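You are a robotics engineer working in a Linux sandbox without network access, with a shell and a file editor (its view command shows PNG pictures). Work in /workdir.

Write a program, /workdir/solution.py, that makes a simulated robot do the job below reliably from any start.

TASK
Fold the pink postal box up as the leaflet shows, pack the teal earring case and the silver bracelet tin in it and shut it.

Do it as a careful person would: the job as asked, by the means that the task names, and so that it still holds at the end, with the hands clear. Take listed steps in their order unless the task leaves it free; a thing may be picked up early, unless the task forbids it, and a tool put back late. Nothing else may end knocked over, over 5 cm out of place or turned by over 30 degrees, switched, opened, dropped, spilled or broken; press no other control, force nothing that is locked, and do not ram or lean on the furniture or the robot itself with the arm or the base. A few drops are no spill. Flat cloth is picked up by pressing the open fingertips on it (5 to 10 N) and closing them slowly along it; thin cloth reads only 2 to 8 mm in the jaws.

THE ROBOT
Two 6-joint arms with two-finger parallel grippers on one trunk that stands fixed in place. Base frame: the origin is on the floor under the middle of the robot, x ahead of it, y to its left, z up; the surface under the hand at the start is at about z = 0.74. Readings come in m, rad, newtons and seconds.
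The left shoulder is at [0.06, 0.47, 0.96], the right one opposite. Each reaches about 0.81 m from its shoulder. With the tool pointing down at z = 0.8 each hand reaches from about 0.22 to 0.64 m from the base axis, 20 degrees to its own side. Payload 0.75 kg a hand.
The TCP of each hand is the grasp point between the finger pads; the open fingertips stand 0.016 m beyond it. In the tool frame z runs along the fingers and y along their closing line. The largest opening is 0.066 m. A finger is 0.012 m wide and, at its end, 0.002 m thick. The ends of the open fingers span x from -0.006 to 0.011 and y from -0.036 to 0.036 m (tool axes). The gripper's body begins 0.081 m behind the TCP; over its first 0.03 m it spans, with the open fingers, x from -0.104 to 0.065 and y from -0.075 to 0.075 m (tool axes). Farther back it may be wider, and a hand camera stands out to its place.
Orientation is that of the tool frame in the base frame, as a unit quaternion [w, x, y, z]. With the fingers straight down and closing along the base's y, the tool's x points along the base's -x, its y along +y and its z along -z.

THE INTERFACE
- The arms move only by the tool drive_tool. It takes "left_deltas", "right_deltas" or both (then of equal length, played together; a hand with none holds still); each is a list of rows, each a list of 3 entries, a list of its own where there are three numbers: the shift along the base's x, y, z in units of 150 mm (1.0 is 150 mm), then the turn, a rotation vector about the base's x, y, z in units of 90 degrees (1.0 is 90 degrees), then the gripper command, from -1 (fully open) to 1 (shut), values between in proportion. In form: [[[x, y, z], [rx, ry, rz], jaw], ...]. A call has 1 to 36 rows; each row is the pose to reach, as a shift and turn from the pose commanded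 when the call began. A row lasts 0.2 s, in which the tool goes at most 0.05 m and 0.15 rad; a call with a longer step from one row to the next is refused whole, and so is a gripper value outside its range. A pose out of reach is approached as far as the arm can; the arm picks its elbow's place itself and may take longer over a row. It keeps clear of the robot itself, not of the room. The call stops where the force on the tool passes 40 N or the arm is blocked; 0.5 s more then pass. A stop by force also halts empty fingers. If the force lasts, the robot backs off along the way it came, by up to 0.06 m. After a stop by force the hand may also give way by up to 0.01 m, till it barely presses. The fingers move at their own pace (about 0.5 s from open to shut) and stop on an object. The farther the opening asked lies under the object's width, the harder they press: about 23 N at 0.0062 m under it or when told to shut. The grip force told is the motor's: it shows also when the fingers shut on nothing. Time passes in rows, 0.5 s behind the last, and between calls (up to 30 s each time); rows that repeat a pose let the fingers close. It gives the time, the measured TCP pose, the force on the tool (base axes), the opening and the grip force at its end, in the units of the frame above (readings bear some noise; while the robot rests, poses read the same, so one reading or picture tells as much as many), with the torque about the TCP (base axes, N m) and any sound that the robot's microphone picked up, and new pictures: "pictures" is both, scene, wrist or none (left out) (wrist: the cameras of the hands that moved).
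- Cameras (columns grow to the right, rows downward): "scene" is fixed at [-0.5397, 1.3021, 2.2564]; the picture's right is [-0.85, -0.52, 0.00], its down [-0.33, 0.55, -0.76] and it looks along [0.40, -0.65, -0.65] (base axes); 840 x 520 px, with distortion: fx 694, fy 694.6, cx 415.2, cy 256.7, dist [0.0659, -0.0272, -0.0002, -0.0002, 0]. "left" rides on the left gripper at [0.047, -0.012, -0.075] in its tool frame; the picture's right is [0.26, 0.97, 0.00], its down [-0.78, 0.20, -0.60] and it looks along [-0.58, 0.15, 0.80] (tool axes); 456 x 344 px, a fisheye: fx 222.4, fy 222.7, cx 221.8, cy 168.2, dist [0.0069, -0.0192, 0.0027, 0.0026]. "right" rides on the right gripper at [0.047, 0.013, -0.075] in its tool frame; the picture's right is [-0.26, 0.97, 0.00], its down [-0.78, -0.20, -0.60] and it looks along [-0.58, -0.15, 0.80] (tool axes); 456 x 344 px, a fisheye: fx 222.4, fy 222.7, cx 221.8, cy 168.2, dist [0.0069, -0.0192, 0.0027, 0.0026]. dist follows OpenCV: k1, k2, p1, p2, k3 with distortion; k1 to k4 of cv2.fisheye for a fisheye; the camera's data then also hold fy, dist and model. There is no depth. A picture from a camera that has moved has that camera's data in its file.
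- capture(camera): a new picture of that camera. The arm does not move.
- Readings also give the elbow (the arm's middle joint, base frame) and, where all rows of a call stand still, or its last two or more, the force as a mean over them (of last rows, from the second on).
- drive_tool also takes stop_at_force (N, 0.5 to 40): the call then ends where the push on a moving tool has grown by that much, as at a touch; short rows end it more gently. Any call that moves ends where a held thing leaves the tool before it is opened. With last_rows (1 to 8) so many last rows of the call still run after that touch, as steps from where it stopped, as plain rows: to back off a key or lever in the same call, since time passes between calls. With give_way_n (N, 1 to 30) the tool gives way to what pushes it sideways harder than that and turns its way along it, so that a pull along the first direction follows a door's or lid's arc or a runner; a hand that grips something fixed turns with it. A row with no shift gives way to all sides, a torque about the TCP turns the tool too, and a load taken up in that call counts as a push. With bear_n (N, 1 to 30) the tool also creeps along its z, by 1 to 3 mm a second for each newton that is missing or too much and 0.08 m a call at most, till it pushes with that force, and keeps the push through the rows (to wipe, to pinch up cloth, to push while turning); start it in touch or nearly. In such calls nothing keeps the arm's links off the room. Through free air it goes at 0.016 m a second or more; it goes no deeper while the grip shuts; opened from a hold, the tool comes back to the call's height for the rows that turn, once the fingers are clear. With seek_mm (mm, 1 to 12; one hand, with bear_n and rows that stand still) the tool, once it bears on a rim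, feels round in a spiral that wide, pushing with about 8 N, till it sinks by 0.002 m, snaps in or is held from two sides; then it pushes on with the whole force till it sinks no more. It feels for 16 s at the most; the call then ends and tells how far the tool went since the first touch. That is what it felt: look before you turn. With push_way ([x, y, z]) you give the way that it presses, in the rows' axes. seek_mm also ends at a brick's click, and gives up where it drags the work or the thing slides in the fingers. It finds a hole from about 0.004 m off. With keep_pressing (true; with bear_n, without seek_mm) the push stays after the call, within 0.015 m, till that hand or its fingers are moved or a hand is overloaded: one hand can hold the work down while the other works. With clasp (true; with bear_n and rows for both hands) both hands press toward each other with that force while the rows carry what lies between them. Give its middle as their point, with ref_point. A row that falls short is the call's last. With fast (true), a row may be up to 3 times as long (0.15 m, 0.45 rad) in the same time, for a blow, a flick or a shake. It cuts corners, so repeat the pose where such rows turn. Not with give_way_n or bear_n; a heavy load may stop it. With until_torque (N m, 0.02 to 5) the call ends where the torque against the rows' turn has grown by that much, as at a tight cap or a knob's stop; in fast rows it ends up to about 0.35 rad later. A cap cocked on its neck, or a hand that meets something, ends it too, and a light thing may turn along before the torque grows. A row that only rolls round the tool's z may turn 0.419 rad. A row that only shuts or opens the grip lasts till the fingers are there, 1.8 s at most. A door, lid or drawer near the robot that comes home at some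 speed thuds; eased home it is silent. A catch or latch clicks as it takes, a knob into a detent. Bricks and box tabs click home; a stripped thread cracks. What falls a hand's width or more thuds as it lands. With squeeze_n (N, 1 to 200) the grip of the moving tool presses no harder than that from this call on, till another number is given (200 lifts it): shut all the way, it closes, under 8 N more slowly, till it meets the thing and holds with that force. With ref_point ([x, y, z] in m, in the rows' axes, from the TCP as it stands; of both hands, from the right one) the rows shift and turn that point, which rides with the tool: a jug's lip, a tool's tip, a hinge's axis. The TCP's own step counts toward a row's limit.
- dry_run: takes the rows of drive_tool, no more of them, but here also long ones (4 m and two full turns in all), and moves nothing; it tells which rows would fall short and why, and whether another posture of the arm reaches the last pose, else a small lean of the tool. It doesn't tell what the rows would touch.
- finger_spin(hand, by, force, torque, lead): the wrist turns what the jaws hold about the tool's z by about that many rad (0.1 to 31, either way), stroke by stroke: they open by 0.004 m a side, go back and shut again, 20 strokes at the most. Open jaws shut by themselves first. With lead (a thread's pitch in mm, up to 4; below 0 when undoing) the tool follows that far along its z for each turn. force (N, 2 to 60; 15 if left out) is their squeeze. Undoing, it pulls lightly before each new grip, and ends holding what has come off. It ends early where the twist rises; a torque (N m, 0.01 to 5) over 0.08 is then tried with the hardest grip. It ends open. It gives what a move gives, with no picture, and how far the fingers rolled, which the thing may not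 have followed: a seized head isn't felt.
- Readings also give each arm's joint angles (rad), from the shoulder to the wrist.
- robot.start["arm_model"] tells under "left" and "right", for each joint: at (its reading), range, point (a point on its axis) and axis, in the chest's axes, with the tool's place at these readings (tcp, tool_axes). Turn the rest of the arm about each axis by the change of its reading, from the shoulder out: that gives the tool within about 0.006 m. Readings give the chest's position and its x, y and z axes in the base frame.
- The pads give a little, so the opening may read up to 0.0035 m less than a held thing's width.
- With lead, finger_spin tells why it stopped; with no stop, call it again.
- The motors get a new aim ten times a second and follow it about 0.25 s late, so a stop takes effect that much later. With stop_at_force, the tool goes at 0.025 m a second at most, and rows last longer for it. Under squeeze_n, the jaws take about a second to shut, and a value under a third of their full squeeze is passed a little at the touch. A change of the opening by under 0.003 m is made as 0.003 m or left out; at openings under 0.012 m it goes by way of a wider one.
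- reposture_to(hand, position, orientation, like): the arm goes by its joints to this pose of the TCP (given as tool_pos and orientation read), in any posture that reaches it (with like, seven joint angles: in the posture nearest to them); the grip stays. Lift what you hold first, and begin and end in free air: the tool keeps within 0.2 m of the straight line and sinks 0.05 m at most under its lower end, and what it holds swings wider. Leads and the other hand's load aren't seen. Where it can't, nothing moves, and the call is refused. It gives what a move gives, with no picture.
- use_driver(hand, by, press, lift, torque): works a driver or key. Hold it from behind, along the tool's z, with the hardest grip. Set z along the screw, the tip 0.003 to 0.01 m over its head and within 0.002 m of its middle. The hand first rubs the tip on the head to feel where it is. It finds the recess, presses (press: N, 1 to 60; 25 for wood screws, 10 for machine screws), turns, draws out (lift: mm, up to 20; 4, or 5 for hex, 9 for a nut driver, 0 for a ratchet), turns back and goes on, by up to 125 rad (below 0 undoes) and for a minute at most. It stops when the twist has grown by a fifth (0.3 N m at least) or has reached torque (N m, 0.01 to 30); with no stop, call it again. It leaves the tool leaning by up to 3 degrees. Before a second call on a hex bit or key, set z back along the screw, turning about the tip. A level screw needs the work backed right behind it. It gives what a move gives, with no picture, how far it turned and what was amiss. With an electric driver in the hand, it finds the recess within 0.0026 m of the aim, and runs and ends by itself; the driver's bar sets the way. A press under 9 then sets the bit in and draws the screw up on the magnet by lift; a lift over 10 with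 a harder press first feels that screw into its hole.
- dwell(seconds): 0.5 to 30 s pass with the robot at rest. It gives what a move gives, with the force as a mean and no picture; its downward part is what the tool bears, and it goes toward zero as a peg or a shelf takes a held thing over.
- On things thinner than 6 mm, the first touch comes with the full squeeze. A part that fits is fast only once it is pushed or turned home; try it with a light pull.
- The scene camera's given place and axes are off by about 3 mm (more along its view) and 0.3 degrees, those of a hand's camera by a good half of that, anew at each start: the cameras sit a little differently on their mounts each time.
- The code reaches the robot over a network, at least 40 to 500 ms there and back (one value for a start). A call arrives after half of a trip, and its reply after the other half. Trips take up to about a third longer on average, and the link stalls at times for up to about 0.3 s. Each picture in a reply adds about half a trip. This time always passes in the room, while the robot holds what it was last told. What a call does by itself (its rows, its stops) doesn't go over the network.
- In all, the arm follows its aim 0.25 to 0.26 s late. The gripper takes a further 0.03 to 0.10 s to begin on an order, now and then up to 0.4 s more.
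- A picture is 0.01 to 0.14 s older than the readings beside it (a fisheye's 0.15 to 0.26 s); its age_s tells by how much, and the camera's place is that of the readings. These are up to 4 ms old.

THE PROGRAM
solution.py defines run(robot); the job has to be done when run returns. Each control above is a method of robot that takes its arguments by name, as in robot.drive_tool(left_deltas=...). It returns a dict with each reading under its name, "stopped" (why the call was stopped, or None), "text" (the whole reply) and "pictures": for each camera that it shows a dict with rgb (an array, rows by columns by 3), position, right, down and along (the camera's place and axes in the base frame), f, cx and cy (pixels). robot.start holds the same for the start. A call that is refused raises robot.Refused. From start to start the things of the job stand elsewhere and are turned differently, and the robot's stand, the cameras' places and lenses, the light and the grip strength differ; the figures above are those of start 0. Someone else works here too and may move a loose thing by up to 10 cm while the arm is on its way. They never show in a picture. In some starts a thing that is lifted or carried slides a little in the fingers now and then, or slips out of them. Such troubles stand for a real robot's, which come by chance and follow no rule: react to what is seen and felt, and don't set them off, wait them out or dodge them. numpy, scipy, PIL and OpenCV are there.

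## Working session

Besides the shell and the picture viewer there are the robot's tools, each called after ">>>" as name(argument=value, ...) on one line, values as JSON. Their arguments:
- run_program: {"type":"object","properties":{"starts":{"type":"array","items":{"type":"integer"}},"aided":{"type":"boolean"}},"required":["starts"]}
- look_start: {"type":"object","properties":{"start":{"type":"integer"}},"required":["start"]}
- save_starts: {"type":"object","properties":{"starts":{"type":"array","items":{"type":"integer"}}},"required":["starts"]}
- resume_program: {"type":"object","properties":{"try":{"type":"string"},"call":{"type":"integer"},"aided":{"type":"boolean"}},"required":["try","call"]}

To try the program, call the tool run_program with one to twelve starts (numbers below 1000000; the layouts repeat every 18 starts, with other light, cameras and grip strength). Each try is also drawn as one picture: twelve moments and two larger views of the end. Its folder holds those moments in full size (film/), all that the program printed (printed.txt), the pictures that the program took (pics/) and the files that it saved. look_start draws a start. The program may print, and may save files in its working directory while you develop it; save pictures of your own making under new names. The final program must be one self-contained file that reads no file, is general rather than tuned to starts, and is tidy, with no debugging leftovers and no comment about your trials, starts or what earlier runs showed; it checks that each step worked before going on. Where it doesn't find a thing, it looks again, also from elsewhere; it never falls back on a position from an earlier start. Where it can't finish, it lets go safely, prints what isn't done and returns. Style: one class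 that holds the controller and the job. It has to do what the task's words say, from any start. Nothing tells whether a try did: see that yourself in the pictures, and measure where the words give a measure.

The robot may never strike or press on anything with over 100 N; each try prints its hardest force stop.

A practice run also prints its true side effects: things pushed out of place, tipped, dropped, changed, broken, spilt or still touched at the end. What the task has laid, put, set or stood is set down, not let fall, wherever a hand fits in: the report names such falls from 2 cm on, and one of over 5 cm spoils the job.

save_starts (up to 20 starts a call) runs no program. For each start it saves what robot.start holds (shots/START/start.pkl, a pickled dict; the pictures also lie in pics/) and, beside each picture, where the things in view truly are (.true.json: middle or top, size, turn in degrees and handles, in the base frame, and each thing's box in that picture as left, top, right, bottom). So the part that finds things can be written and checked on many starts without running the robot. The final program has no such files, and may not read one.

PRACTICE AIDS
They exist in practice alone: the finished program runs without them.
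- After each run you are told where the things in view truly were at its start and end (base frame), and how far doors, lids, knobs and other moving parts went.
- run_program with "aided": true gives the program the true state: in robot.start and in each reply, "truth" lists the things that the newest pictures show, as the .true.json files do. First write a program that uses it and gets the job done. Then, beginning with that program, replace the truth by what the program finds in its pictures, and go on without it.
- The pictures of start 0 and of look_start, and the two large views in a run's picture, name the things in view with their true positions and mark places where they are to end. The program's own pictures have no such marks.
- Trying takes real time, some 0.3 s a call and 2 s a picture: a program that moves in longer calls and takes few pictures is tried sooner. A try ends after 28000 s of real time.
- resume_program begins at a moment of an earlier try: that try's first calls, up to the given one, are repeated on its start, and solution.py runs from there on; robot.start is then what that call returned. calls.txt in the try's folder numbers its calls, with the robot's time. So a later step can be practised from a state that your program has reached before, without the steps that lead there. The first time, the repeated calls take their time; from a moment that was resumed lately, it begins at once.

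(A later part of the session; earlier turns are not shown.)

```bash
cd /workdir; cat src/d_fold.py
```

```text
    # ---------------------------------------------------------------- folding

    def run_stroke(self, h, ways, speed=.06, rest=2):
        """Follow ways of (pose, opening, push) that are given in the box frame."""
        return self.follow(h, [(self.box @ T, width, self.box[:3, :3] @ push) for T, width, push in ways], speed, rest)

    def stroke_task(self, stroke, ways, states, touching):
        rim = np.unique(np.concatenate([outline_points({**self.angles, **state}) for state in states]).round(3), axis=0)
        poses, widths, _ = zip(*ways)
        task = self.task(np.stack(poses, 1), stroke.costs, np.array(widths), states, touching)
        return task._replace(sweep=rim[rim[:, 2] > .012])

    def begin(self, stroke, marks, states, touching, spots, force=22, askew=0., later=()):
        """Plan a stroke, hold the box down with one hand, and bring the other over the first mark.
        The plan leaves room for the holding hand's later tasks."""
        def above():
            T, *rest = marks[0]()
            return raised(T, .07), *rest

        task = self.stroke_task(stroke, [mark() for mark in [above, *marks]], states[:1] + states, touching)
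        holds = self.holds(spots, states)
        along = apply(inv(stroke.frame) @ holds.paths[:, 0], EZ * TIP)[:, 1] / MM
        coupling = askew * (np.float32(along - stroke.grid[task.picks, :1]) / 35) ** 2
        plan = self.arrange(task, holds._replace(coupling=coupling), *later)
        h, stroke.pick = plan.hand, task.picks[plan.path]
        self.note('stroke', stroke.grid[stroke.pick], holds.paths[plan.others[0], 0])
        self.hold(OTHER[h], holds.paths[plan.others[0], 0], force)
        T, width, _ = above()
        self.travel(h, self.box @ T, width, pictures='wrist')
        self.look(h)
        return h

    def peak(self, name, angle, goal, first):
        """How far to bend a crease over: a second time by as much more as it sprang back too far."""
        return self.peaks[name] + np.clip((goal - angle) / .65, 0, 18) if name in self.peaks else first

    def bent(self, *names):
        return sum(self.angles[name] for name in names)

    def handles(self):
        """The walls that the box can be taken by."""
        return ['front'] if self.locked else [name for name in ('side+', 'side-') if self.angles[name] > 70]

    def carrying(self, way):
        """The task of sliding the box along a way: by a wall that stands or, while it is flat, under a fingertip."""
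        strokes = {wall: Stroke(CREASES[wall], (-30, 0, 30), (0, 10, -10)) for wall in self.handles()}
        ways = [stroke.at(-3.4 if wall == 'front' else 35 / np.tan(np.radians(self.angles[wall])), 42, finger=0, depth=16)[0]
                for wall, stroke in strokes.items()]
        grips = self.task(np.concatenate(ways)[:, None], np.concatenate([stroke.costs for stroke in strokes.values()]),
                          np.array([.04]), [{}], .06) if ways else self.holds([(0, 30, 0)])
        return grips._replace(paths=inv(way[0]) @ way @ grips.paths, widths=np.resize(grips.widths, len(way)))

    def slide(self, way):
        task = self.carrying(way)
        plan = self.choose(self.box, task)
        h, path = plan.hand, task.paths[plan.path]
        self.note('slide', plan, gap(way[-1], way[0])[[0, 1, 5]])
        self.park(OTHER[h])
        if self.handles():
            self.travel(h, self.box @ raised(path[0], .06), .04, pictures='wrist')
            self.look(h)
            self.move(h, self.box @ path[0])
            self.settle(h, 2 * MM)
            self.move(h, self.box @ path[0], .1, 0., rest=4)
            path = raised(self.box @ path, .002)
            self.follow(h, [(T, 0., np.zeros(3)) for T in path], .07)
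            self.box = way[-1]
            self.follow(h, [(T, .04, np.zeros(3)) for T in (path[-1], path[-1], raised(path[-1], .07))], .1)
        else:
            self.hold(h, path[0], 10)
            self.follow(h, [(T, 0., -10 * EZ) for T in self.box @ path], .05)
            self.box = way[-1]
        self.inspect(.012)

    def tip(self, h, stroke):
        """Where the working fingertip is, in mm out from the stroke's crease and up."""
        T = inv(self.box @ stroke.frame) @ self.tool(h)
        return (T[:3, 3] - by_tip(np.zeros(3), T[:3, :3], stroke.y)[:3, 3])[::2] / MM

    def lift_edge(self, h, stroke, edge, peak, room, force):
        """Set a fingertip down beside the edge of flat card, push on that edge and take it up by friction."""
        stroke.offset = np.zeros(2)
        self.run_stroke(h, [stroke.at(edge + room, 8)])
        self.settle(h)
        self.run_stroke(h, [stroke.at(edge + room, -1.5), stroke.at(edge + room, -1.5, push=(0, -4))], .02, 3)
        stroke.offset[1] = np.clip(self.tip(h, stroke)[1] + 1.5, -2.5, 2.5)
        self.run_stroke(h, [stroke.at(edge, -1.5, push=(-force, -2))], .01, 3)
        stroke.offset[0] = np.clip(self.tip(h, stroke)[0] + 1 - edge, -4, 4)
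        self.note('edge', stroke.offset.round(1), force)
        rise = [stroke.arc(a, edge, force + a / 30, min(a / 6, 2.2), 1.5) for a in np.linspace(0, peak, 16)]
        self.run_stroke(h, rise, .04, 0)
        self.show('lift', h, stroke.y)
        self.run_stroke(h, [stroke.arc(peak, edge + 20), stroke.arc(20, edge + 24)])

    def prise(self, h, stroke, names, length, peak):
        """Lift flat card till it stays up far enough for a finger to get under it."""
        for room, force, more in ((5, 9, 0), (8, 12, 3), (5, 7, 6), (7, 10, 10)):
            if self.bent(*names) < 12:
                self.loose.update({name: (0, 60 / len(names)) for name in names})
                self.angles.update({name: peak / 3 / len(names) for name in names})
                self.lift_edge(h, stroke, length, peak + more, room, force)
                self.look(h)
        if self.bent(*names) < 12:
            raise Stuck('the card does not come up')

    def fold_flap(self, name, stations, spots, goal, first):
        """Fold a flap over so far that it springs back to the goal."""
        length, start = OUTLINES[name][:, 0].max() / MM, self.angles[name]
        stroke, peak = Stroke(CREASES[name], stations, (10, 17, 3)), self.peak(name, start, goal, first)
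        angles = np.maximum([0, 45, 90, (90 + peak) / 2, peak], start - 42)
        marks = [partial(stroke.arc, a, length - 12 if a > angles[0] else length + 18) for a in angles]
        h = self.begin(stroke, marks, [{name: max(a, start)} for a in angles], .08, spots, 26, len(stations) > 1)
        self.prise(h, stroke, [name], length, 75)
        low = max(self.angles[name] - 42, 3)
        self.loose[name] = (0, 110)
        self.loose.update({ear: (-45, 0) for ear in LINKS if PANELS[ear][0] == name and 'ear' in ear})
        under = [stroke.arc(low + a, length - depth) for a, depth in ((0, 3), (10, 7), (22, 11), (36, 15))]
        self.run_stroke(h, [stroke.arc(low, length + 12)])
        self.run_stroke(h, under, .04, 0)
        over, lead = [stroke.arc(a, length - 12) for a in np.linspace(low + 47, peak, 8)], 0
        self.run_stroke(h, over, .08, 6)
        for _ in range(6):
            out, up = self.tip(h, stroke) - stroke.offset
            reached = np.degrees(np.arctan2(up, out)) % 360 + 1.5
            self.note('reached', round(reached), round(lead), fmt(self.now[h + '_contact_force']))
            self.show('over', h, stroke.y)
            if reached > peak - 1.5 or lead == 30 or np.linalg.norm(self.now[h + '_contact_force']) > 22:
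                break
            lead = min(lead + .9 * (peak - reached), lead + 8, 30)
            self.run_stroke(h, [stroke.arc(peak + lead, length - 12)], .08, 6)
        if reached < peak - 3:
            self.call('dwell', seconds=20)      # a crease also sets with time
        self.peaks[name], self.angles[name] = reached, goal
        away = [stroke.arc(50, length + 20), stroke.arc(70, length + 60)]
        self.run_stroke(h, [stroke.arc(peak + lead, length - 12)] * 8 + over[::-1] + away, .12, 0)

    def fold_ear(self, name, goal, first):
        """Grip an ear from above and turn it about its crease till it lies on its side wall."""
        wall = PANELS[name][0]
        stroke = Stroke(panel_frames({**self.angles, name: 0})[name], (0,), (0,), (-24, -16, -8, 0, 8, 16))
        up = np.sign(stroke.frame[2, 1])

        def grip(angle, width=0., height=0., side=self.angles[wall]):
            _, _, lean, flip = stroke.grid[stroke.pick].T
            R = turn(EZ, up * lean) @ turn(EX, 90 * up) @ turn(EZ, 90 + 90 * flip)
            T = pose(np.array([40, up * (8 + height), 0]) * MM - R @ TIP_MIDDLE, R)
            return panel_frames({wall: side, name: angle})[name] @ T, width * MM, np.zeros(3)

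        start = self.angles[name]
        peak = self.peak(name, start, goal, first)
        angles = np.linspace(start, peak, 6)
        marks = [partial(grip, a, 36 * (a == start)) for a in angles] + [partial(grip, goal, 20, 60)]
        spots = [(x, y, 0) for x in (-50, -25, 0, 25, 50) for y in (-30, 0, 30)]
        h = self.begin(stroke, marks, [{name: a} for a in [*angles, goal]], .06, spots, 16)
        self.loose[name] = (start, 110)
        self.run_stroke(h, [grip(start, 36, 30), grip(start, 36)], .1)
        self.settle(h, 2 * MM)
        self.run_stroke(h, [grip(start)], .1, 4)
        self.show('grip', h)
        over = [grip(a, side=min(self.angles[wall], 88)) for a in np.linspace(start, peak, 12)]
        self.run_stroke(h, over[:7], .1, 0)
        for _ in range(2):
            self.run_stroke(h, over[7:], .1, 10)
            self.show('over', h)
            self.run_stroke(h, over[:6:-1], .1, 0)
        self.peaks[name], self.angles[name] = peak, goal
        self.run_stroke(h, [grip(goal + 4, side=93)], .1)
        self.run_stroke(h, [grip(goal + 4, 20, up, 91) for up in (0, 60)], .1, 0)

    def lift_inner(self):
        """Lift the inner wall's edge off the table; it bends at the two creases of the wall's top."""
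        stroke = Stroke(CREASES['top'] @ pose(3.5 * MM * EX), (-8, 0, 8), (10, 17, 3))
        marks = [partial(stroke.arc, 0, 78), partial(stroke.arc, 66, 66)]
        h = self.begin(stroke, marks, [{}, {'top': 66}], .08, FLOOR_BACK, 26, 1)
        self.prise(h, stroke, ['top', 'inner'], 59.6, 66)

    def presses(self):
        """Ways to press on the front wall's top; the soft arm is commanded well below it."""
        task = self.holds(WALL_TOP, [ROLLED], .062)
        paths = pose(.7 * (-.0575 - apply(task.paths, TIP_MIDDLE)) * EY) @ task.paths
        return task._replace(paths=np.concatenate([raised(paths, -.05), paths], 1), widths=np.zeros(2))

    @staticmethod
    def front_stroke():
        """Poses across the front wall in which a leaning finger's flank stays between the side walls."""
        stroke = Stroke(CREASES['front'], (-30, -15, 0, 15, 30), (0,), (-30, -20, -10, 0, 10, 20, 30))
        stroke.costs += (np.maximum(0, np.abs(stroke.grid[:, 0] + 1.85 * stroke.grid[:, 2]) - 76) / 6) ** 2
        return stroke

    def roll_front(self):
        """Push the front wall upright, roll the inner wall over the ears and pinch it to the slots."""
        stroke = self.front_stroke()

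        def behind(angle, radius, ramp, width):
            """Way with the inner fingertip on a circle round the front wall's crease."""
            a = np.radians(angle)
            return stroke.at(radius * np.cos(a), radius * np.sin(a), ramp, width, finger=-1)

        if self.bent('front', 'top', 'inner') < 85:
            bent = self.bent('top', 'inner')
            low, reach = max(self.angles['front'] + bent / 2 - 9, 2), 120 * np.cos(np.radians(bent + 15) / 2) - 13
            under = ((0, 30, 37), (1, 11, 37), (8, 4, 39))
            rise = np.linspace((low + 20, reach - 2), (100, reach - 13), 7)
            lead = [partial(behind, low + a, reach + r, ramp, 0) for a, r, ramp in under]
            lead += [partial(behind, a, r, 44, np.clip(a - 30, 0, 48)) for a, r in rise]
            lead += [partial(stroke.at, -24, 86, 42, 48, finger=-1)]
            states, marks = [{}, {'front': 50}, {'front': 90}], lead[:1] + lead[5::4]
        else:
            lead = [partial(stroke.at, *p) for p in (
                (115, 30, 45, 56), (52, 29, 45, 58), (42, 31, 45, 52), (33, 36, 45, 46), (18, 45, 42, 48))]
            states, marks = [{}, {'front': 55}, {'front': 60}], lead[:1] + lead[1::2]
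        roll = [partial(stroke.at, 2, *p) for p in ((47, 35, 50), (48, 35, 39), (52, 38, 26), (43, 36, 25, (0, -6)),
                                                    (35, 35, 25, (0, -8)), (24, 18, 28), (8, 0, 28))]
        states += [{'front': 90, 'top': top, 'inner': inner} for top, inner in ((25, 45), (45, 45), (90, 45), (90, 70))]
        presses = self.presses()
        h = self.begin(stroke, marks + roll[::2], states, .085, FLOOR_BACK, later=[presses])
        self.loose.update(front=(0, 90), inner=(10, 90), top=(10, 90))
        self.run_stroke(h, [lead[0]()])
        self.settle(h, 2 * MM)
        for way in lead[1:] + roll:
            self.run_stroke(h, [way()], .05, 1)
            self.show('roll', h, stroke.y)
        self.lock_tabs(h, stroke, presses)

    def pinch_front(self):
        """Take up an inner wall that stays rolled in but is not locked."""
        stroke, presses = self.front_stroke(), self.presses()
        marks = [partial(stroke.at, 14, up, 0, 40) for up in (45, 10)]
        h = self.begin(stroke, marks + [partial(stroke.at, 70, 60, 40)], [{}, {}], .085, FLOOR_BACK, later=[presses])
        self.run_stroke(h, [mark() for mark in marks])
        self.lock_tabs(h, stroke, presses)

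    def lock_tabs(self, h, stroke, presses):
        """Hand h pinches the inner wall to the front wall; the other presses on their top till both tabs click."""
        g = OTHER[h]
        self.loose = {}
        self.angles.update(ROLLED)
        for width in (7, 0, 0):
            if self.now[h + '_grip_width'] > .0105:
                self.run_stroke(h, [stroke.at(2, 8, 0, 24), stroke.at(-3.4, 15, 0, width, (0, 3))], .03, 4)
                self.show('pinch', h)
        self.run_stroke(h, [stroke.at(-3.4, 14, 0, self.width[h] / MM)], .03, 3)
        if self.now[h + '_grip_width'] < .012:
            here = Task((inv(self.box) @ self.tool(h))[None, None], np.zeros(1), np.full(1, .01), None, [h])
            plan = self.choose(self.box, here, presses)
            U = presses.paths[plan.others[0], -1]
            self.note('stroke', [plan.cost], U)
            self.let_go(g)
            self.push[h] = -EZ / 2
            self.travel(g, raised(self.box @ U, .06), 0., pictures='wrist')
            self.look(g)
            for shift in (0, 2, -2):
                T = self.box @ pose(shift * MM * EY) @ U
                self.move(g, raised(T, .008))
                self.settle(g)
                for forces in ((6, 11), (15,), (20,)):
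                    if self.bear_down(g, T, forces) and self.clicks < 2:      # sweep the tabs across the slots
                        self.run_stroke(h, [stroke.at(-3.4, 14, 0, 15 * (self.width[h] < .01))], .1, 4)
                self.bear_down(g, T, (15, 25))
                self.follow(g, [(raised(T, up), 0., np.zeros(3)) for up in (.002, .012)], .05)
                if self.clicks > 1:
                    break
            self.move(g, raised(T, .08))
        if self.clicks > 1:
            self.locked = ROLLED
        else:
            self.loose.update(front=(40, 90), inner=(10, 90), top=(10, 90))
        away = ((4, 16, 0, 28), (4, 32, 2, 52), (6, 46, 19, 60), (30, 50, 40, 66), (70, 60, 40, 66), (75, 110, 30, 66))
        self.run_stroke(h, [stroke.at(*p) for p in away], .07, 0)

    def bear_down(self, h, T, forces):
        """Press harder and harder till the tabs are home; False if the finger slips off."""
        floor = T[2, 3] - .007
        for force in forces:
            if self.clicks < 2 and np.linalg.norm(self.now[h + '_contact_force']) < 30 and self.tool(h)[2, 3] > floor:
                self.move(h, T, .02, push=-force * EZ)
                self.show('pinch', h)
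        return self.tool(h)[2, 3] > floor

    def raise_back(self):
        """Grip the lid's flap and pull the back wall upright by it."""
        stroke = Stroke(CREASES['back'], (-20, 0, 20), (0,), (-25, -12, 0, 12, 25))
        flap = self.angles['flap']

        def grip(back, width=0., up=0.):
            a, bent = np.radians(back), flap + 15 - back / 2
            return stroke.at(171.3 * np.cos(a), 171.3 * np.sin(a), 90 - back - bent, width, finger=0, depth=-16 - up)

        marks = (0, 30, 55, 78)
        h = self.begin(stroke, [lambda a=a: grip(a, 50 * (a == 0)) for a in marks], [{'back': a} for a in marks], .08,
                       [(x, y, 0) for x in (-30, 0, 30) for y in (-10, 10)], 16)
        self.loose.update(back=(0, 50), lid=(0, 20), flap=(30, 70))
        self.run_stroke(h, [grip(0, 50, 45), grip(0, 50)], .1)
        self.settle(h, 2 * MM)
        self.run_stroke(h, [grip(0)], .1, 4)
        self.run_stroke(h, [grip(a) for a in np.linspace(0, 80, 12)], .08, 8)
        self.show('up', h)
        self.run_stroke(h, [grip(a) for a in np.linspace(70, 38, 4)], .08, 0)
        self.run_stroke(h, [grip(38, 30), grip(38, 30, 60)], .1, 0)
        self.angles['back'] = 28.
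```

```bash
cd /workdir; cat src/e_look.py src/e_pack.py
```

```text
    # ---------------------------------------------------------------- seeing

    def camera(self, h, q, c=None):
        c = self.calib[h] if c is None else c
        return self.true_pose(h, q, c) @ self.mount[h] @ nudge(c[14:])

    def view(self, h):
        """What hand h's camera shows now, with the robot masked out."""
        pic = (self.now.get('pictures') or {}).get(h) or self.call('capture', camera=h)['pictures'][h]
        q, g = self.ik(h, camera_pose(pic) @ inv(self.mount[h])), OTHER[h]
        view = View(pic, self.camera(h, q), h, q)
        finger = FINGER + EY * self.now[h + '_grip_width'] / 2
        fingers = [apply(self.true_pose(h, q), finger * [1, k, 1]) for k in (1, -1)]
        balls = list(zip(*self.balls(g, self.tool(g), self.now[g + '_grip_width'])))
        balls += [((PLATFORM[1][0] - x, y, np.mean(PLATFORM, 0)[2]), .025) for x in (.025, .06, .1) for y in np.arange(-.6, .61, .025)]
        if self.load:
            balls.append((apply(self.tool(self.load.hand) @ inv(self.load.grip), EZ * ITEM_HEIGHT / 2), .032))
        view.hide_robot(fingers, *map(np.array, zip(*balls)))
        return view

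    @staticmethod
    def match_box(views, angles, middle, span, yaws, cell):
        pieces = [apply(f, o) for f, o in zip(panel_frames(angles).values(), FINE_OUTLINES)]
        return match(views, [(lambda view: view.card, TABLE, pieces)], middle, span, yaws, cell, .03,
                     views[0].T[:3, 3] - [*middle, TABLE])

    def match_near(self, view, angles, span, turns):
        yaws = heading(self.box) + np.radians(np.linspace(-turns, turns, max(17, turns // 2)))
        return self.match_box([view], angles, self.box[:2, 3], span, yaws, .004)[0]

    @staticmethod
    def match_leaflet(views):
        """The leaflet is known by its rows of pink drawings and its foot, whose middle is its place."""
        rows = ((.045, (-.1, .1), .07), (.135, (-.15, -.05, .05, .15), .055), (.215, (-.15, -.05, .05, .15), .055))
        layers = [(lambda view: view.card, TABLE + v * np.cos(LEAFLET_LEAN),
                   [oblong(u, v * np.sin(LEAFLET_LEAN), size, .035) for u in us]) for v, us, size in rows]
        layers.append((lambda view: -2 * view.wood, TABLE, [oblong(0, .03, LEAFLET[0], .06)]))
        return match(views, layers, (.55, 0), (.4, .65), np.radians(np.arange(-180, 0, 3)), .007, .025)

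    @staticmethod
    def match_pad(views):
        layers = [(quality, TABLE + PAD[2], [oblong(0, 0, *PAD[:2])])
                  for quality in (lambda view: np.where(view.dark, 1, -view.wood), lambda view: view.teal)]
        return match(views, layers, (.55, 0), (.33, .65), np.radians(np.arange(0, 180, 4)), .005, .025)

    @staticmethod
    def match_desk(views):
        rim = [piece for k in (-.5, .5) for piece in (oblong(k * DESK[0], 0, .008, DESK[1]), oblong(0, k * DESK[1], DESK[0], .008))]
        return match(views, [(View.edginess, TABLE, rim)], (.6, 0), (.25, .45), np.radians(np.arange(-60, 61)), .007, .025)

    def survey(self):
        """Find the blank, the leaflet and the pad, and learn the arms' errors from views of the blank."""
        self.sync({h: self.ik(h, raised(T, max(0, 1.08 - T[2, 3]))) for h in HANDS for T in [self.reading(h)]})
        views = []
        for gazes in (((.3, .22, 20, 28), (.28, .19, 0, 0), (.3, .42, -25, 20), (.3, .42, 0, 0)),
                      ((.36, .45, 40, 10), (.4, .3, -50, 0), (.22, .25, -10, -8), (.3, .42, -10, 35))):
            for x, y, yaw, tilt in gazes:
                aims = {h: pose((x, -SIDE[h] * y, 1.1), turn(EZ, -SIDE[h] * yaw) @ turn(-EY, tilt) @ DOWN) for h in HANDS}
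                self.play({h: self.swing(h, [self.ik(h, T)], OPEN) for h, T in aims.items()}, pictures='wrist')
                views += [self.view(h) for h in HANDS]
            self.box, contrast = self.match_box(views, self.angles, (.45, 0), (.3, .55), np.radians(np.arange(0, 360, 5)), .008)
            if contrast > .5 and self.match_pad(views)[1] > .25 and self.match_leaflet(views)[1] > .25:
                break
        if contrast < .3:
            raise Stuck('the blank is not to be seen')
        self.calibrate([sighting for view in views for sighting in self.sight(view, .006)])
        self.mark_out(views, .035)
        self.study()
        known = self.mark_out(views, .008)
        desk, contrast = self.match_desk(views + [view for view, *_ in self.sightings.pop()[1]])
        self.note('desk', desk[:2, 3].round(3), np.degrees(heading(desk)).round(), round(contrast, 2))
        if contrast > .05 and (np.abs(apply(inv(desk), known))[:, :2] < np.divide(DESK, 2) + .015).all():
            self.desk = ConvexHull(np.r_[known, apply(desk, oblong(0, 0, *np.subtract(DESK, .05)))][:, :2]).equations
        for view in views[-2:]:
            self.lens[view.hand], view.cover = view, view.hidden

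    def mark_out(self, views, margin):
        """Note what the hands and the box must keep off. Returns points that must be on the desk."""
        for view in views:
            view.T = self.camera(view.hand, view.q)
        (self.pad, _), (leaflet, contrast) = self.match_pad(views), self.match_leaflet(views)
        self.note('marks', self.pad, _, leaflet, contrast)
        self.blocks['pad'] = self.pad, -np.r_[PAD[:2], 0] / 2 - margin / 2, np.r_[PAD[:2], .054] / 2 + margin / 2
        corners = [apply(self.box, oblong(0, 0, .19, .14)), apply(self.box, np.outer((-.13, .17), EY)), apply(self.pad, oblong(0, 0, *PAD[:2]))]
        if contrast > .2:
            half = LEAFLET[0] / 2
            self.blocks['leaflet'] = leaflet @ pose(R=rot(-EX * LEAFLET_LEAN)), \
                np.array([-half, 0, 0]) - margin, np.array([half, .17, LEAFLET[1]]) + margin
            corners.append(apply(leaflet, oblong(0, .05, 2 * half, .1)))
        self.desk = ConvexHull(np.concatenate(corners)[:, :2]).equations
        return np.concatenate(corners)

    def viewpoints(self, target, distances):
        """Hand poses (box frame) whose camera has the target in the clear part of its picture."""
        tilt, azimuth, roll, distance = np.array(list(product((5, 20, 35, 50), range(0, 360, 30), range(0, 360, 30), distances))).T
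        R = turn(EZ, azimuth) @ turn(EY, tilt) @ DOWN @ turn(EZ, roll)
        T = pose(target - R @ unit([-.35, 0, 1]) * distance[:, None], R)
        widths = OPEN * np.array([1, 1, .55, .1])       # the narrow ones keep card from between the fingers
        task = self.task(np.stack([T] + [raised(T, -.03)] * 3, 1), np.zeros(len(T)), widths, [{}] * 4, 0)
        return task._replace(paths=task.paths[:, :2], widths=widths[:2])

    def study(self):
        """Calibrate on close views of the flat blank from postures that differ much; it must lie still meanwhile."""
        for _ in range(3):
            sightings, spots = [], self.viewpoints(np.array([0, .03, 0]), (.13, .16, .2))
            for h in HANDS:
                self.park(OTHER[h])
                i, cost = self.ranked(h, self.box, spots)
                poses = self.box @ spots.paths[i[cost < cost[0] + 1], 0]
                q, chosen = self.ik(h, poses) * [2, 2, 2, 1, 1, .5], [0]
                for _ in range(6):
                    chosen.append(np.linalg.norm(q[:, None] - q[chosen], axis=2).min(1).argmax())
                for k in sorted(chosen, key=lambda k: q[k, 5]):
                    self.travel(h, poses[k], OPEN, pictures='wrist')
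                    sightings += self.sight(self.view(h), .004)
            if sightings:
                view, seen, _ = max(sightings[:4], key=lambda sighting: np.linalg.det(sighting[2]))
                self.travel(view.hand, self.true_pose(view.hand, view.q), OPEN, pictures='wrist')
                again = self.sight(self.view(view.hand), .004)
                shift = [gap(v.T @ inv(s), view.T @ inv(seen))[:2] for v, s, _ in again]
                self.note('still', shift, [s[0].hand[0] for s in sightings])
                if again and np.linalg.norm(shift) < .005:
                    return self.calibrate(sightings)
            for h in HANDS:
                self.park(h)
            self.box = self.match_box([self.view(h) for h in HANDS], self.angles, self.box[:2, 3], .15,
                                      heading(self.box) + np.radians(np.arange(-45, 46, 3)), .006)[0]
        raise Stuck('the blank cannot be measured')

    def sight(self, view, off):
        """Where the flat blank shows a view's camera to have stood (box frame), and the weight of that."""
        doubt = np.r_[[1e-5] * (len(NAMES) + 2), [off] * 3, [6 * off] * 3]
        guesses = self.box, self.match_near(view, self.angles, .05, 9)
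        fit = max((fit_box([view], box, self.angles, doubt) for box in guesses), key=SCORE)
        self.note('sight', view, fit)
        if fit.share < .6 or fit.count < 40:
            return []
        seen = inv(fit.box) @ fit.cameras[0]
        floor = np.array([.0007] * 3 + [.002] * 3) * max(1, seen[2, 3] / .25) ** 2
        spread = np.linalg.inv(fit.info[-6:, -6:] - .99 * np.diag(doubt[-6:] ** -2)) + np.diag(floor ** 2)
        return [(view, seen, np.linalg.inv(np.linalg.cholesky(spread)))]

    def calibrate(self, sightings):
        """Fit the errors of both arms, and the blank's place, to the sightings of this and of earlier places."""
        self.sightings.append((self.box, sightings))
        scale = np.r_[CALIB_DOUBT, CALIB_DOUBT, [.05, .05, .2] * len(self.sightings)]

        def unpack(x):
            steps = (x * scale)[40:].reshape(-1, 3)
            boxes = [slid(box, step) for (box, _), step in zip(self.sightings, steps)]
            return dict(zip(HANDS, (x * scale)[:40].reshape(2, 20))), boxes

        def errors(x):
            calib, boxes = unpack(x)
            return np.concatenate([x] + [weight @ gap(self.camera(view.hand, view.q, calib[view.hand]), box @ seen)
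                                         for box, (_, group) in zip(boxes, self.sightings)
                                         for view, seen, weight in group])

        fit = least_squares(errors, np.zeros(len(scale)), loss='soft_l1', f_scale=2, max_nfev=12)
        self.calib, boxes = unpack(fit.x)
        self.box = boxes[-1]
        self.note('calib', fit.fun[len(scale):])

    def doubt(self, slack, loose, views=0):
        """How far the box's place, its angles and the cameras may be off."""
        angles = [12 if name in loose else 2 if self.angles[name] and name not in self.locked else .01 for name in LINKS]
        return np.r_[slack, slack, 6 * slack, np.radians(angles), ([.0015] * 3 + [.007] * 3) * views]

    @staticmethod
    def try_angles(views, best, name, low, high, doubt):
        for guess in np.linspace(low, high, int((high - low) / 20) + 2):
            if abs(guess - best.angles[name]) > 12:
                best = max(best, fit_box(views, best.box, {**best.angles, name: guess}, doubt), key=SCORE)
        return best

    def estimate(self, views, box, angles, slack, wary=False):
        """The box's pose and angles that fit the views best. Loose creases are tried over their whole range;
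        so are, if wary, those that move a panel whose edges do not show where they should."""
        doubt = self.doubt(slack, self.loose, len(views))
        best = fit_box(views, box, angles, doubt)
        for name, (low, high) in self.loose.items():
            best = self.try_angles(views, best, name, low, high, doubt)
        for name in LINKS if wary and best.share > .5 else ():
            moved = [panel for panel in best.misfits if name in lineage(panel)]
            if moved and name not in self.locked:
                doubt = self.doubt(slack, [name, *moved, *self.loose], len(views))
                fit = self.try_angles(views, best, name, -30 * ('ear' in name), 100, doubt)
                self.note('wary', name, round(fit.score - best.score), round(fit.angles[name]))
                best = fit if fit.score > best.score + 12 else best
        rolled = best.angles['top'] + best.angles['inner']       # two creases too close to be told apart
        best.angles.update(top=rolled / 2, inner=rolled / 2)
        return best

    def look(self, h, slack=.004):
        """Take the box's pose as hand h sees it; that cancels what is left of the arm's error."""
        view = self.view(h)
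        fit = self.estimate([view], self.box, self.angles, slack)
        self.note('look', [view], fit)
        if fit.share < .55:
            other = self.estimate([view], self.match_near(view, self.angles, .13, 40), self.angles, .01)
            self.note('other', round(other.share, 2), round(other.score - fit.score), gap(other.box, self.box)[:2].round(3))
            better = other.share > fit.share + .15 and other.score > fit.score + 25
            missing = fit.share < .25 and fit.count > 40 * fit.share and len(self.mishaps[h]) < 2
            if missing or better and np.linalg.norm(gap(other.box, self.box)) > .015:
                raise Stuck('the box is not where it was')
        if fit.share > .3:
            self.box = view.T @ inv(fit.cameras[0]) @ fit.box
            self.angles.update({name: fit.angles[name] for name in self.loose})

    def overlook(self, distances, hands):
        """Two views from where the box's place and its loose creases show best; from different sides if by one hand."""
        frames, known = box_frames(self.box, self.angles), np.diag(self.doubt(.002, self.loose) ** -2.)
        middles = {name: apply(f, o.mean(0)) for name, f, o in zip(NAMES, frames, FINE_OUTLINES)}
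        target, views = np.mean([middles[name] for name in ['floor', *self.loose]], 0), []
        spots = self.viewpoints(apply(inv(self.box), target), distances)
        for h in hands:
            self.let_go(h)
        order = sorted(hands, key=lambda h: self.tool(h)[2, 3])
        for h in order[0], order[-1]:
            i, cost = (a[:500:8] for a in self.ranked(h, self.box, spots))
            poses, infos = self.box @ spots.paths[i, 0], []
            if h == order[-1]:
                approaches = np.stack([poses, raised(poses, .1)], 1)
                cost = cost + 4 * self.crowding(h, approaches, OPEN, OTHER[h], self.tool(OTHER[h])[None], OPEN)[:, 0]
            for view in views:
                alike = unit((poses @ self.mount[h])[:, :3, 3] - target) @ unit(view.T[:3, 3] - target)
                cost = cost + (np.maximum(0, alike - .6) / .25) ** 2
            for T in poses:
                *_, ends, J, _ = self.lens[h].slopes(frames, T @ self.mount[h])
                infos.append(known + (J.T * np.where(ends, .1, .03)) @ J)
            k = np.argmax(np.linalg.slogdet(infos)[1] - 3 * cost - .4 * np.abs(self.ik(h, poses) - self.aim[h]).max(1))
            self.travel(h, poses[k], OPEN)
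            known = infos[k]
            if len(hands) == 1:
                views.append(self.view(h))
        return views or [self.view(h) for h in hands]

    def inspect(self, slack=.008, hands=HANDS):
        """Measure the box's place and angles afresh; look again from farther off where it does not show as thought."""
        for distances, span, turns in (((.16, .21), .13, 40), ((.26, .31), .13, 40), ((.2, .36), .2, 180)):
            views = self.overlook(distances, hands)
            fit = self.estimate(views, self.box, self.angles, slack, True)
            if fit.share < .7:
                fit = max([fit] + [self.estimate(views, self.match_near(view, angles, span, turns), angles, .01, True)
                                   for view in views for angles in (self.angles, self.former)], key=SCORE)
            self.note('inspect', views, fit)
            if fit.share > .4:
                self.box, self.angles = fit.box, {name: a if abs(a) > 2.5 else 0. for name, a in fit.angles.items()}
            if fit.share > .6:
                self.loose = {}
                return
        raise Stuck('the box cannot be made out')

    # ---------------------------------------------------------------- packing

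    def ground(self, P):
        """Height of what lies under points: the box's floor, the pad or the desk."""
        on = [(np.abs(apply(inv(T), P))[..., :2] < half).all(-1)
              for T, half in ((self.box, (.085, .06)), (self.pad, np.divide(PAD[:2], 2)))]
        return TABLE + np.select(on, (CARD, PAD[2]), 0)

    def locate(self, name, view, span):
        """Take an item's pose from a view, if it shows there."""
        (yaws, looks), T = ITEMS[name], self.items.get(name, self.pad)
        for reach, cell in ((span, .002), (.014, .0008)):
            top = self.ground(T[:3, 3]) + ITEM_HEIGHT
            T, contrast = match([view], [(quality, top, pieces) for quality, pieces in looks], T[:2, 3], reach,
                                np.radians(yaws), cell, .004)
        self.note('locate', name, view, T, contrast)
        if contrast < .37 or any(np.linalg.norm((self.box @ U - T)[:2, 3]) < .035 for U in self.packed.values()):
            return False
        self.items[name], half = raised(T, self.ground(T[:3, 3]) - TABLE), ITEM_WIDTH / 2 * (EX + EY)
        self.blocks[name] = self.items[name], -half, half + ITEM_HEIGHT * EZ
        return True

    def find(self, name):
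        """Look for an item where it was last, then round that place from farther off; returns the view of it."""
        last = self.items.get(name, self.pad)[:3, 3]
        around = [(.28, last + reach * way) for reach in (.09, .2) for way in CIRCLE[::6]]
        for distance, target in [(.22, last), (.32, last), *around]:
            spots = self.viewpoints(apply(inv(self.box), target), (distance,))
            eyes = apply(self.box @ spots.paths[:, 0], self.mount['left'][:3, 3])
            slant = np.linalg.norm((eyes - target)[:, :2], axis=1)
            plan = self.choose(self.box, spots._replace(costs=spots.costs + (3 * slant / distance) ** 2))
            if plan.cost < 12:
                self.travel(plan.hand, self.box @ spots.paths[plan.path, 0], OPEN, pictures='wrist')
                view = self.view(plan.hand)
                if self.locate(name, view, .3):
                    return view
        raise Stuck(f'the {name} is not to be seen')

    def handling(self, places, grips, costs, touching):
        """Task of coming down with each of the grips on each of the places (item poses in the box frame)."""
        T = (places[:, None] @ grips).reshape(-1, 4, 4)
        return self.task(np.stack([raised(T, .07), T], 1), costs.ravel(), np.full(2, OPEN), [{}, {}], touching)

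    def pack(self, name):
        """Set an item down on the box's floor. One that is gripped more aslant than the box allows
        comes down on an edge and turns flat between the fingers."""
        T, low, high = self.blocks['pad']
        self.blocks['pad'] = T, low - .01 * EZ, np.r_[high[:2], -.005]      # sunk: it bars the box, not the fingers
        if self.stowed(name):
            return
        del self.blocks[name]
        x, y, _ = (inv(self.box) @ self.items[name])[:3, 3]
        if abs(x) < .075 and abs(y) < .05:
            side = np.sign(next((-T[0, 3] for T in self.packed.values()), x))
            return self.drag(np.array([x, y, 0]), np.array([side * BERTH, .003, 0]))
        lean, ramp = np.array(list(product(range(-50, 51, 10), (0, -7, 7)))).T
        grips = by_tip(EZ * (3 + np.abs(ramp[:, None]) / 2) * MM, turn(EX, ramp) @ DOWN @ turn(EY, lean))
        turns = pose(R=turn(EZ, np.arange(0, 360, 90 if len(ITEMS[name][0]) > 1 else 15)))
        slant = (lean / 50) ** 2 + (ramp / 5) ** 2
        take = self.handling(inv(self.box) @ self.items[name] @ turns, grips, np.zeros((len(turns), len(grips))), .02)
        h = self.choose(self.box, take).hand
        effort = np.full((len(turns), len(grips)), 99.)
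        order, cost = self.ranked(h, self.box, take)
        effort.flat[take.picks[order]] = cost
        change = effort.min(0) + ((lean[:, None] - lean) / 17) ** 2 + 99 * (ramp[:, None] != ramp)
        beside = [-np.sign(T[0, 3]) * np.clip(ITEM_WIDTH + .011 - abs(T[0, 3]), BERTH, .046) for T in self.packed.values()]
        places = np.array([pose((x, .003, CARD), turn(EZ, yaw)) for yaw in (0, 180) for x in beside or (-BERTH, BERTH)])
        put = self.handling(places, grips, np.tile(change.min(1) + slant, (len(places), 1)), .02)
        put = put._replace(hands=[h], costs=put.costs - put.costs.min())
        path = self.arrange(put).path
        place, j = divmod(put.picks[path], len(grips))
        x = places[place, 0, 3]
        k = change[j].argmin()
        self.note('pack', h, lean[k], lean[j], ramp[k], effort.min(0)[k])
        if effort[:, k].min() > 12:
            raise Stuck(f'the {name} is out of reach')
        self.park(OTHER[h])
        self.take(h, name, turns[effort[:, k].argmin()] @ grips[k])
        self.travel(h, self.box @ raised(put.paths[path, 1], .11), pictures='wrist')
        self.look(h)
        inward = self.box[:3, 0] * (np.sign(x) * BERTH - x)
        self.set_down(h, self.box @ put.paths[path, 1], grips[j], abs(lean[k] - lean[j]), inward)
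        self.stowed(name)

    def drag(self, start, goal):
        """Draw an item that lies in the box to its place, under a fingertip."""
        task = self.holds([(*(start + .012 * unit(goal - start))[:2] / MM, 0)], height=CARD + ITEM_HEIGHT)
        paths = np.concatenate([task.paths, pose(goal - start) @ task.paths], 1)
        task, presses = self.task(paths, task.costs, np.zeros(2), [{}, {}], .012), self.presses()
        plan = self.arrange(task, presses)
        self.hold(OTHER[plan.hand], presses.paths[plan.others[0], -1], 9)
        self.hold(plan.hand, task.paths[plan.path, 0], 4)
        self.show('drag', plan.hand)
        self.run_stroke(plan.hand, [(task.paths[plan.path, 1], 0., 2 * unit(goal - start) - 4 * EZ)], .02)
        self.show('drag', plan.hand)

    def stowed(self, name):
        """Look for an item, and count it as packed if it lies on the box's floor, clear of wings and flap."""
        view = self.find(name)
        if np.linalg.norm((self.items[name] - self.box)[:2, 3]) < .08:
            self.look(view.hand)
        else:
            for other in ITEMS.keys() - {name, *self.packed}:
                self.locate(other, view, .3)
        T = inv(self.box) @ self.items[name]
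        if (np.abs(T[:2, 3] - (0, .006)) < (.041, .021)).all():
            self.packed[name] = T
            del self.blocks[name]
        return name in self.packed

    def take(self, h, name, grip):
        """Look at an item from just above it, grip it and lift it."""
        before = self.items[name]
        self.travel(h, raised(before @ grip @ pose(-.035 * EZ), .04), OPEN, pictures='wrist')
        seen = self.locate(name, self.view(h), .05)
        self.blocks.pop(name, None)
        off = gap(self.items[name], before)
        off[5] = (off[5] + np.pi / 4) % (np.pi / 2) - np.pi / 4
        if not seen or np.linalg.norm(off[:2]) > .02 or abs(off[5]) > .25:
            raise Stuck(f'the {name} is not where it was')
        T = shifted(before, off) @ grip
        self.move(h, raised(T, .025))
        self.settle(h)
        self.move(h, T, .04)
        self.settle(h, 2 * MM, 1)
        self.move(h, T, .3, 0., rest=5)
        self.show('grip', h)
        if abs(self.now[h + '_grip_width'] - ITEM_WIDTH) > .008:
            raise Stuck(f'the {name} is not in the fingers')
        self.load = Load(h, name, T, grip)
        self.move(h, raised(T, .04))

    def set_down(self, h, T, grip, tilt=0, shift=np.zeros(3)):
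        """Lower the load to the hand pose T, press it flat, shift it just above the ground and let it go."""
        self.move(h, raised(T, .012 + ITEM_WIDTH * np.sin(np.radians(tilt)) / 2))
        self.settle(h)
        if self.now[h + '_grip_width'] < ITEM_WIDTH - .012:
            raise Stuck(f'the {self.load.name} has slipped out')
        self.move(h, T, .02, push=(0, 0, -3 - tilt / 6), rest=4)
        if np.linalg.norm(shift) > .002:
            ways, T = (raised(T, .003), pose(shift) @ raised(T, .003)), pose(shift) @ T
            self.follow(h, [(U, 0., np.zeros(3)) for U in ways] + [(T, 0., -2 * EZ)], .02, 3)
        self.show('down', h)
        self.items[self.load.name], self.load = T @ inv(grip), None
        self.move(h, T, .3, self.now[h + '_grip_width'] + .008, rest=4)
        self.show('free', h)
        self.move(h, raised(T, .11))

    def put_back(self):
        """Set what a hand still holds down where it was taken; what has fallen is sought under the hand."""
        h, name, source, grip = self.load
        if self.now[h + '_grip_width'] > ITEM_WIDTH - .012:
            self.move(h, raised(self.tool(h), .03), width=0.)
            self.travel(h, raised(source, .05))
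            self.set_down(h, source, grip)
        else:
            self.items[name], self.load = slid(self.tool(h) @ inv(grip)), None
            self.move(h, raised(self.tool(h), .08), width=OPEN)
```

```bash
cd /workdir; cat src/e_shut.py src/f_job.py src/z_run.py; cat dev/assemble.py; cat s.sh d.sh e.sh
```

```text
    # ---------------------------------------------------------------- shutting

    def touch(self, stroke, name, s, ramp, width=0., force=0., **angles):
        """Way with a fingertip on a panel's outer face, s mm from its crease, when the box has these angles."""
        F = inv(stroke.frame) @ panel_frames({**self.angles, **angles})[name]
        out, _, up = apply(F, np.array([s, 0, -1.5 if width else -3]) * MM) / MM
        return stroke.at(out, up, ramp, width, force * F[:3:2, 2], -1)

    def press_on(self, ways, speed=.06):
        """Each hand goes to its way against a spring, and beyond it by nearly as much as it is held back now."""
        tracks = {}
        for h, (T, width, push) in ways.items():
            held = np.clip(.85 * (self.true_pose(h, self.aim[h]) - self.tool(h))[:3, 3], -.018, .018)
            steps = self.line(h, [(pose(held) @ self.box @ T, width, self.box[:3, :3] @ push)], speed)
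            tracks[h] = steps + steps[-1:] * 2
        self.play(tracks)
        self.note('lack', *[h[0] + fmt((T - inv(self.box) @ self.tool(h))[:3, 3] / MM) for h, (T, *_) in ways.items()])
        self.show('push', h)

    def shut(self):
        """One hand pushes the lid over and backs the box; the other tucks the flap in and presses the lid home."""
        pusher = Stroke(CREASES['back'], (-15, 0, 15), (0,), range(-30, 31, 10))
        tucker = Stroke(CREASES['front'], (-15, 0, 15), (0, -8, 8))
        on_lid, on_flap, tucker.width = partial(self.touch, pusher, 'lid'), partial(self.touch, tucker, 'flap'), 0.

        def cup(lid):
            """One finger on the lid and the other behind the upright back wall."""
            span = (50 * np.cos(np.radians(lid)) + 10, 50 * np.sin(np.radians(lid)) + 1.5)
            return on_lid(50, np.degrees(np.arctan2(*span)), np.hypot(*span), 4, back=90, lid=lid)

        back, lid, flap = (self.angles[name] for name in ('back', 'lid', 'flap'))
        states = [{'back': max(b, back), 'lid': min(max(l, lid), 50)} for b, l in ((45, 0), (60, 2), (75, 4), (88, 20))]

        def over():
            under = on_lid(110, 55, 20, back=back - 12)
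            return [(under[0] @ pose(-.06 * EZ), *under[1:]), under, on_lid(92, 55, 20, back=back - 8)] + [
                on_lid(max(s - .85 * lid, 15), *way, **state)
                for (s, *way), state in zip(((80, 55, 20), (60, 55, 30, 1), (52, 58, 45, 2), (50, 60, 56, 4)), states)]

        half, home = {'back': 90, 'lid': 54}, {'back': 90, 'lid': 70, 'flap': 106}
        aside, aloft = partial(tucker.at, 55, 65, 45), partial(tucker.at, 60, 130, 30)
        push = self.stroke_task(pusher, over() + [cup(54), cup(70)], [{}] * 3 + states + [half, home], .1)
        ways = tucker.at(3, 50, 50), aside(), aloft(), on_flap(44, 35, **half, flap=flap - 12), on_flap(36, 35, **home)
        tuck = self.stroke_task(tucker, ways, [half] * 4 + [home, {'back': 90, 'lid': 38}], .03)
        askew = pusher.grid[push.picks, :1] + tucker.grid[tuck.picks, 0]
        plan = self.arrange(push, tuck._replace(coupling=(askew / 10) ** 2))
        h, g = plan.hand, OTHER[plan.hand]
        pusher.pick, tucker.pick = push.picks[plan.path], tuck.picks[plan.others[0]]
        self.note('shut', h, pusher.grid[pusher.pick], tucker.grid[tucker.pick])

        self.travel(g, self.box @ tucker.at(45, 110, 30)[0], OPEN, pictures='wrist')
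        self.look(g)
        self.run_stroke(g, [tucker.at(20, 50, 50), tucker.at(4, 50, 50)], .1)
        self.settle(g, 2 * MM)
        self.push[g] = self.box[:3, 1] / 2
        self.travel(h, self.box @ over()[0][0], .02)
        self.loose.update(back=(60, 90), lid=(20, 65), flap=(flap - 20, flap + 5))
        self.run_stroke(h, over()[1:4], rest=0)
        for way in over()[4:] + [cup(a) for a in (29, 38, 46) if a > lid] + [cup(54)] * 2:
            self.press_on({g: tucker.at(1.5, 50, 50), h: way})
        self.angles.update(back=89., lid=52.)
        self.run_stroke(g, [tucker.at(20, 50, 50)], .015, 0)
        self.show('free', h)
        self.run_stroke(g, [aside(), aloft()], .1, 0)
        for bent in (107, 111, 115):
            self.inspect(.006, [g])
            if self.angles['back'] < 80 or self.angles['lid'] < 33:
                raise Stuck('the lid does not come over')
            if self.angles['lid'] < 61:
                self.travel(g, self.box @ raised(on_flap(44, 35)[0], .04), 0.)
                self.run_stroke(g, [on_flap(44, 35, flap=self.angles['flap'] - 12)])
                self.settle(g)
                for r, force, a in ((44, 1, 62), (42, 2, 85), (38, 3, bent)):
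                    self.press_on({g: on_flap(r, 35, 0, force, flap=a)}, .04)
            else:
                self.travel(g, self.box @ tucker.at(40, 90, 35)[0], 0.)
                self.run_stroke(g, [tucker.at(10, 72, 35), on_flap(36, 35, 0, 3, flap=bent)], .04)
            self.loose.update(back=(85, 90), lid=(62, 78), flap=(55, 105))
            for lid in [a for a in (46, 52, 57, 62, 68, 73) if a > self.angles['lid']]:
                self.press_on({h: cup(lid), g: on_flap(min(38, 168 - 2 * lid), 35, 0, 3, lid=lid, flap=bent)})
            self.angles.update(lid=72., flap=100.)
            self.run_stroke(g, [tucker.at(30, 85, 35), aloft()], .08, 0)
            self.inspect(.006, [g])
            if self.angles['flap'] > 71 and self.bent('back', 'lid') > 153:
                break
            self.loose.update(back=(85, 90), lid=(40, 65), flap=(55, 75))
            self.press_on({h: cup(52)}, .04)
        else:
            raise Stuck('the flap does not go in')
        self.loose.update(back=(85, 90), lid=(55, 95), flap=(40, 100))
        self.travel(g, self.box @ tucker.at(-22, 135, 30)[0], 0.)
        tucker.ramp = 30.
        self.press_home(g, tucker)
        self.show('down', g)
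        self.run_stroke(h, [on_lid(55, 40, 60, back=70, lid=60), on_lid(100, 40, 60, back=55, lid=55)], .08, 0)
        self.run_stroke(g, [tucker.at(-22, 70), tucker.at(-10, 130)], .05, 0)

    def press_home(self, h, stroke):
        """Press the lid down a little at a time, but not against something that holds it back."""
        self.run_stroke(h, [stroke.at(-22, 95)], rest=0)
        for up, force, rest in ((72, 2, 2), (64, 3, 2), (59, 4, 2), (53, 6, 12)):
            self.run_stroke(h, [stroke.at(-22, up, push=(0, -force))], .03, rest)
            self.note('lag', up, round(self.tip(h, stroke)[1] - up), fmt(self.now[h + '_contact_force']))
            if self.tip(h, stroke)[1] > up + 9:
                break
        self.angles.update(lid=92., flap=86.)

    def press_lid(self):
        """Press home a lid whose flap is in."""
        stroke = Stroke(CREASES['front'], (-15, 0, 15), (10, 25, -5))
        task = self.stroke_task(stroke, [stroke.at(-22, up, width=0) for up in (110, 55)], [{}, {'lid': 90}], .03)
        plan = self.arrange(task)
        h, stroke.pick, stroke.width = plan.hand, task.picks[plan.path], 0.
        self.travel(h, self.box @ stroke.at(-22, 135)[0], 0.)
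        self.loose.update(back=(60, 90), lid=(55, 95))
        self.press_home(h, stroke)
        self.run_stroke(h, [stroke.at(-22, 70), stroke.at(-22, 130)], .05, 0)

    # ---------------------------------------------------------------- the job

    def stand(self):
        """Take the poses that the hands have come to as their commands."""
        with suppress(Stuck):
            self.sync({h: self.ik(h, self.reading(h)) for h in HANDS})

    def back_off(self, h):
        """Draw a hand back along its fingers or, where that has no room, another way."""
        T, g, width = self.tool(h), OTHER[h], min(self.now[h + '_grip_width'] * 1.5 + .012, OPEN)
        shifts = [.08 * EZ, *(.05 * CIRCLE[::3] + .06 * EZ), *(.06 * CIRCLE[::3])]
        paths = pose([(.01 * EZ - .04 * T[:3, 2], .06 * (EZ - T[:3, 2]))] + [(d / 3, d) for d in shifts]) @ T
        P, r = self.balls(h, paths, width)
        card = card_clearance(apply(inv(self.box), P), r, self.angles)
        crowding = self.crowding(h, paths.reshape(-1, 1, 4, 4), width, g, self.tool(g)[None], self.width[g])
        cost = (np.maximum(0, .015 - self.room_clearance(P, r)) / .01) ** 2 + (np.maximum(0, -card) / .02) ** 2 \
            + crowding.reshape(-1, 2) / 2 + np.minimum(self.posture_cost(self.ik(h, paths)) / 5, 3)
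        cost = cost.sum(1) + np.repeat([0, .5, 1, 2], [1, 1, 8, 8])
        for i in np.argsort(cost)[:3]:
            self.note('off', h, i, cost.round(1))
            with suppress(Stuck):
                return self.follow(h, [(U, width, np.zeros(3)) for U in (T, T, *paths[i])])
            self.stand()

    def recover(self):
        """After a stop: draw both hands back from the card and from each other, and make their commands known again."""
        self.stand()
        with suppress(Stuck):
            for h in filter(self.held.get, HANDS):
                self.move(h, self.tool(h), push=-12 * EZ)
        for h in sorted(HANDS, key=lambda h: (self.held[h], -self.tool(h)[2, 3])):
            self.held[h] = False
            if self.load and self.load.hand == h:
                self.put_back()
            else:
                self.back_off(h)
        self.sync(dict(self.aim))

    def attempt(self, what, action):
        """Whether an action ran to its end; if not, the hands are free again."""
        try:
            action()
            return True
        except Stuck as trouble:
            print(f'{what}: {trouble}')
        for h in HANDS:
            self.mishaps[h].append(inv(self.box) @ self.tool(h))
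        for _ in range(3):
            try:
                self.recover()
                return False
            except Stuck as trouble:
                print(f'drawing back: {trouble}')
        raise Stuck('the hands do not come free')

    def achieve(self, what, done, action, tries=5):
        """Do a step, and do it again until it is seen to have worked."""
        self.mishaps = {h: [] for h in HANDS}
        for _ in range(tries):
            if done():
                return
            self.note('step', what)
            self.former = dict(self.angles)
            self.attempt(what, action)
            if not any(self.attempt('looking at the box', self.inspect) for _ in range(3)):
                raise Stuck('the box cannot be made out')
        if not done():
            raise Stuck(f'{what} did not work')

    def steps(self):
        """The leaflet's steps: what is to be done, the test of it, and the action."""
        def reaches(least, *names):
            return lambda: self.bent(*names) >= least

        far = sorted(((1, '+'), (-1, '-')), key=lambda side: -side[0] * self.box[0, 0])
        for k, mark in far:
            spots = [(-k * x, y, 0) for x in (5, 30, 55) for y in (-40, -20, 0, 20, 40)]
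            yield 'raising a side', reaches(84.5, 'side' + mark), \
                partial(self.fold_flap, 'side' + mark, (-40, -20, 0, 20, 40), spots, 89, 153)
        for _, mark in far[::-1]:
            for ear, least, goal, first in (('back ear', 82, 90, 163), ('front ear', 78, 85, 155)):
                yield 'turning an ear in', reaches(least, ear + mark), partial(self.fold_ear, ear + mark, goal, first)
        lifted, rolled = (reaches(least, 'front', 'top', 'inner') for least in (11, 255))
        yield 'lifting the inner wall', lifted, self.lift_inner
        yield 'locking the inner wall', lambda: bool(self.locked), \
            lambda: self.pinch_front() if rolled() else self.roll_front() if lifted() else self.lift_inner()
        for k, mark in far:
            spots = [(-k * x, y, 0) for x in (-10, 20, 50) for y in (140, 160, 180, 200, 220)]
            yield 'raising a wing', reaches(88, 'wing' + mark), \
                partial(self.fold_flap, 'wing' + mark, [20 * k], spots, 95, 167)
        spots = [(x, y, 0) for x in (-30, 0, 30) for y in (135, 150, 165)]
        yield 'raising the flap', reaches(42, 'flap'), \
            partial(self.fold_flap, 'flap', (-30, -15, 0, 15, 30), spots, 52, 104)
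        yield 'raising the back wall', reaches(15, 'back'), self.raise_back
        for name in ITEMS:
            yield 'packing the ' + name, partial(self.packed.__contains__, name), partial(self.pack, name)
        tucked, home = (reaches(least, 'back', 'lid') for least in (160, 176))
        yield 'shutting the lid', home, lambda: self.press_lid() if tucked() else self.shut()

    def work(self):
        undone = [('finding the blank',), ('folding, packing and shutting the box',)]
        try:
            if not any(self.attempt('finding the blank', self.survey) for _ in range(3)):
                raise Stuck('the blank is not found')
            undone = list(self.steps())
            while undone:
                self.achieve(*undone[0])
                del undone[0]
            print('The box is folded, packed and shut.')
        except Stuck as trouble:
            print(f'Given up: {trouble}. Not done:', ', '.join(step[0] for step in undone))
        for clear in [self.recover] * bool(undone) + [partial(self.park, h) for h in HANDS]:
            try:
                clear()
            except Stuck as trouble:
                print(f'drawing back: {trouble}')


def run(robot):
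    BoxPacker(robot).work()
import glob,re,sys
src=''.join(open(f).read() for f in sorted(glob.glob('/workdir/src/*.py')))
src=re.sub(r'^ *self\.(show|note)\(.*\)\n','',src,flags=re.M)
open(sys.argv[1] if len(sys.argv)>1 else '/workdir/solution.py','w').write(src)
compile(src,'s','exec'); print(src.count('\n'),'lines')
#!/bin/bash
for d in runs/$(printf %03d $1)_start*; do f=$d/detail.txt; echo "${d##*start}: $(grep '^==' $f | awk '{printf "%s ", substr($2,1,2) substr($4,1,2)}' | tr ' ' '\n' | uniq -c | awk '{printf "%s%s ",$2,$1}')| plans $(grep '^plan' $f | awk '$3>3{printf "%s ", $3}')| slides $(grep -c '^slide' $f) | $(grep END $f)"; done
#!/bin/bash
# d.sh RUN [START] : detail of a run
d=$(ls -d /workdir/runs/$(printf %03d $1)_start${2:-*} | head -1); cut -c1-${W:-175} $d/detail.txt; tail -n 6 $d/printed.txt | cut -c1-200
#!/bin/bash
# e.sh RUN START FROMPATTERN [N lines]
./d.sh $1 $2 | grep -v "sight\|^wary\|^edge" | sed 's/top=90(8.)! inner=\(89\|90\)(9.)!//' | sed -n "/$3/,\$p" | head -${4:-60} | cut -c1-${W:-150}
```

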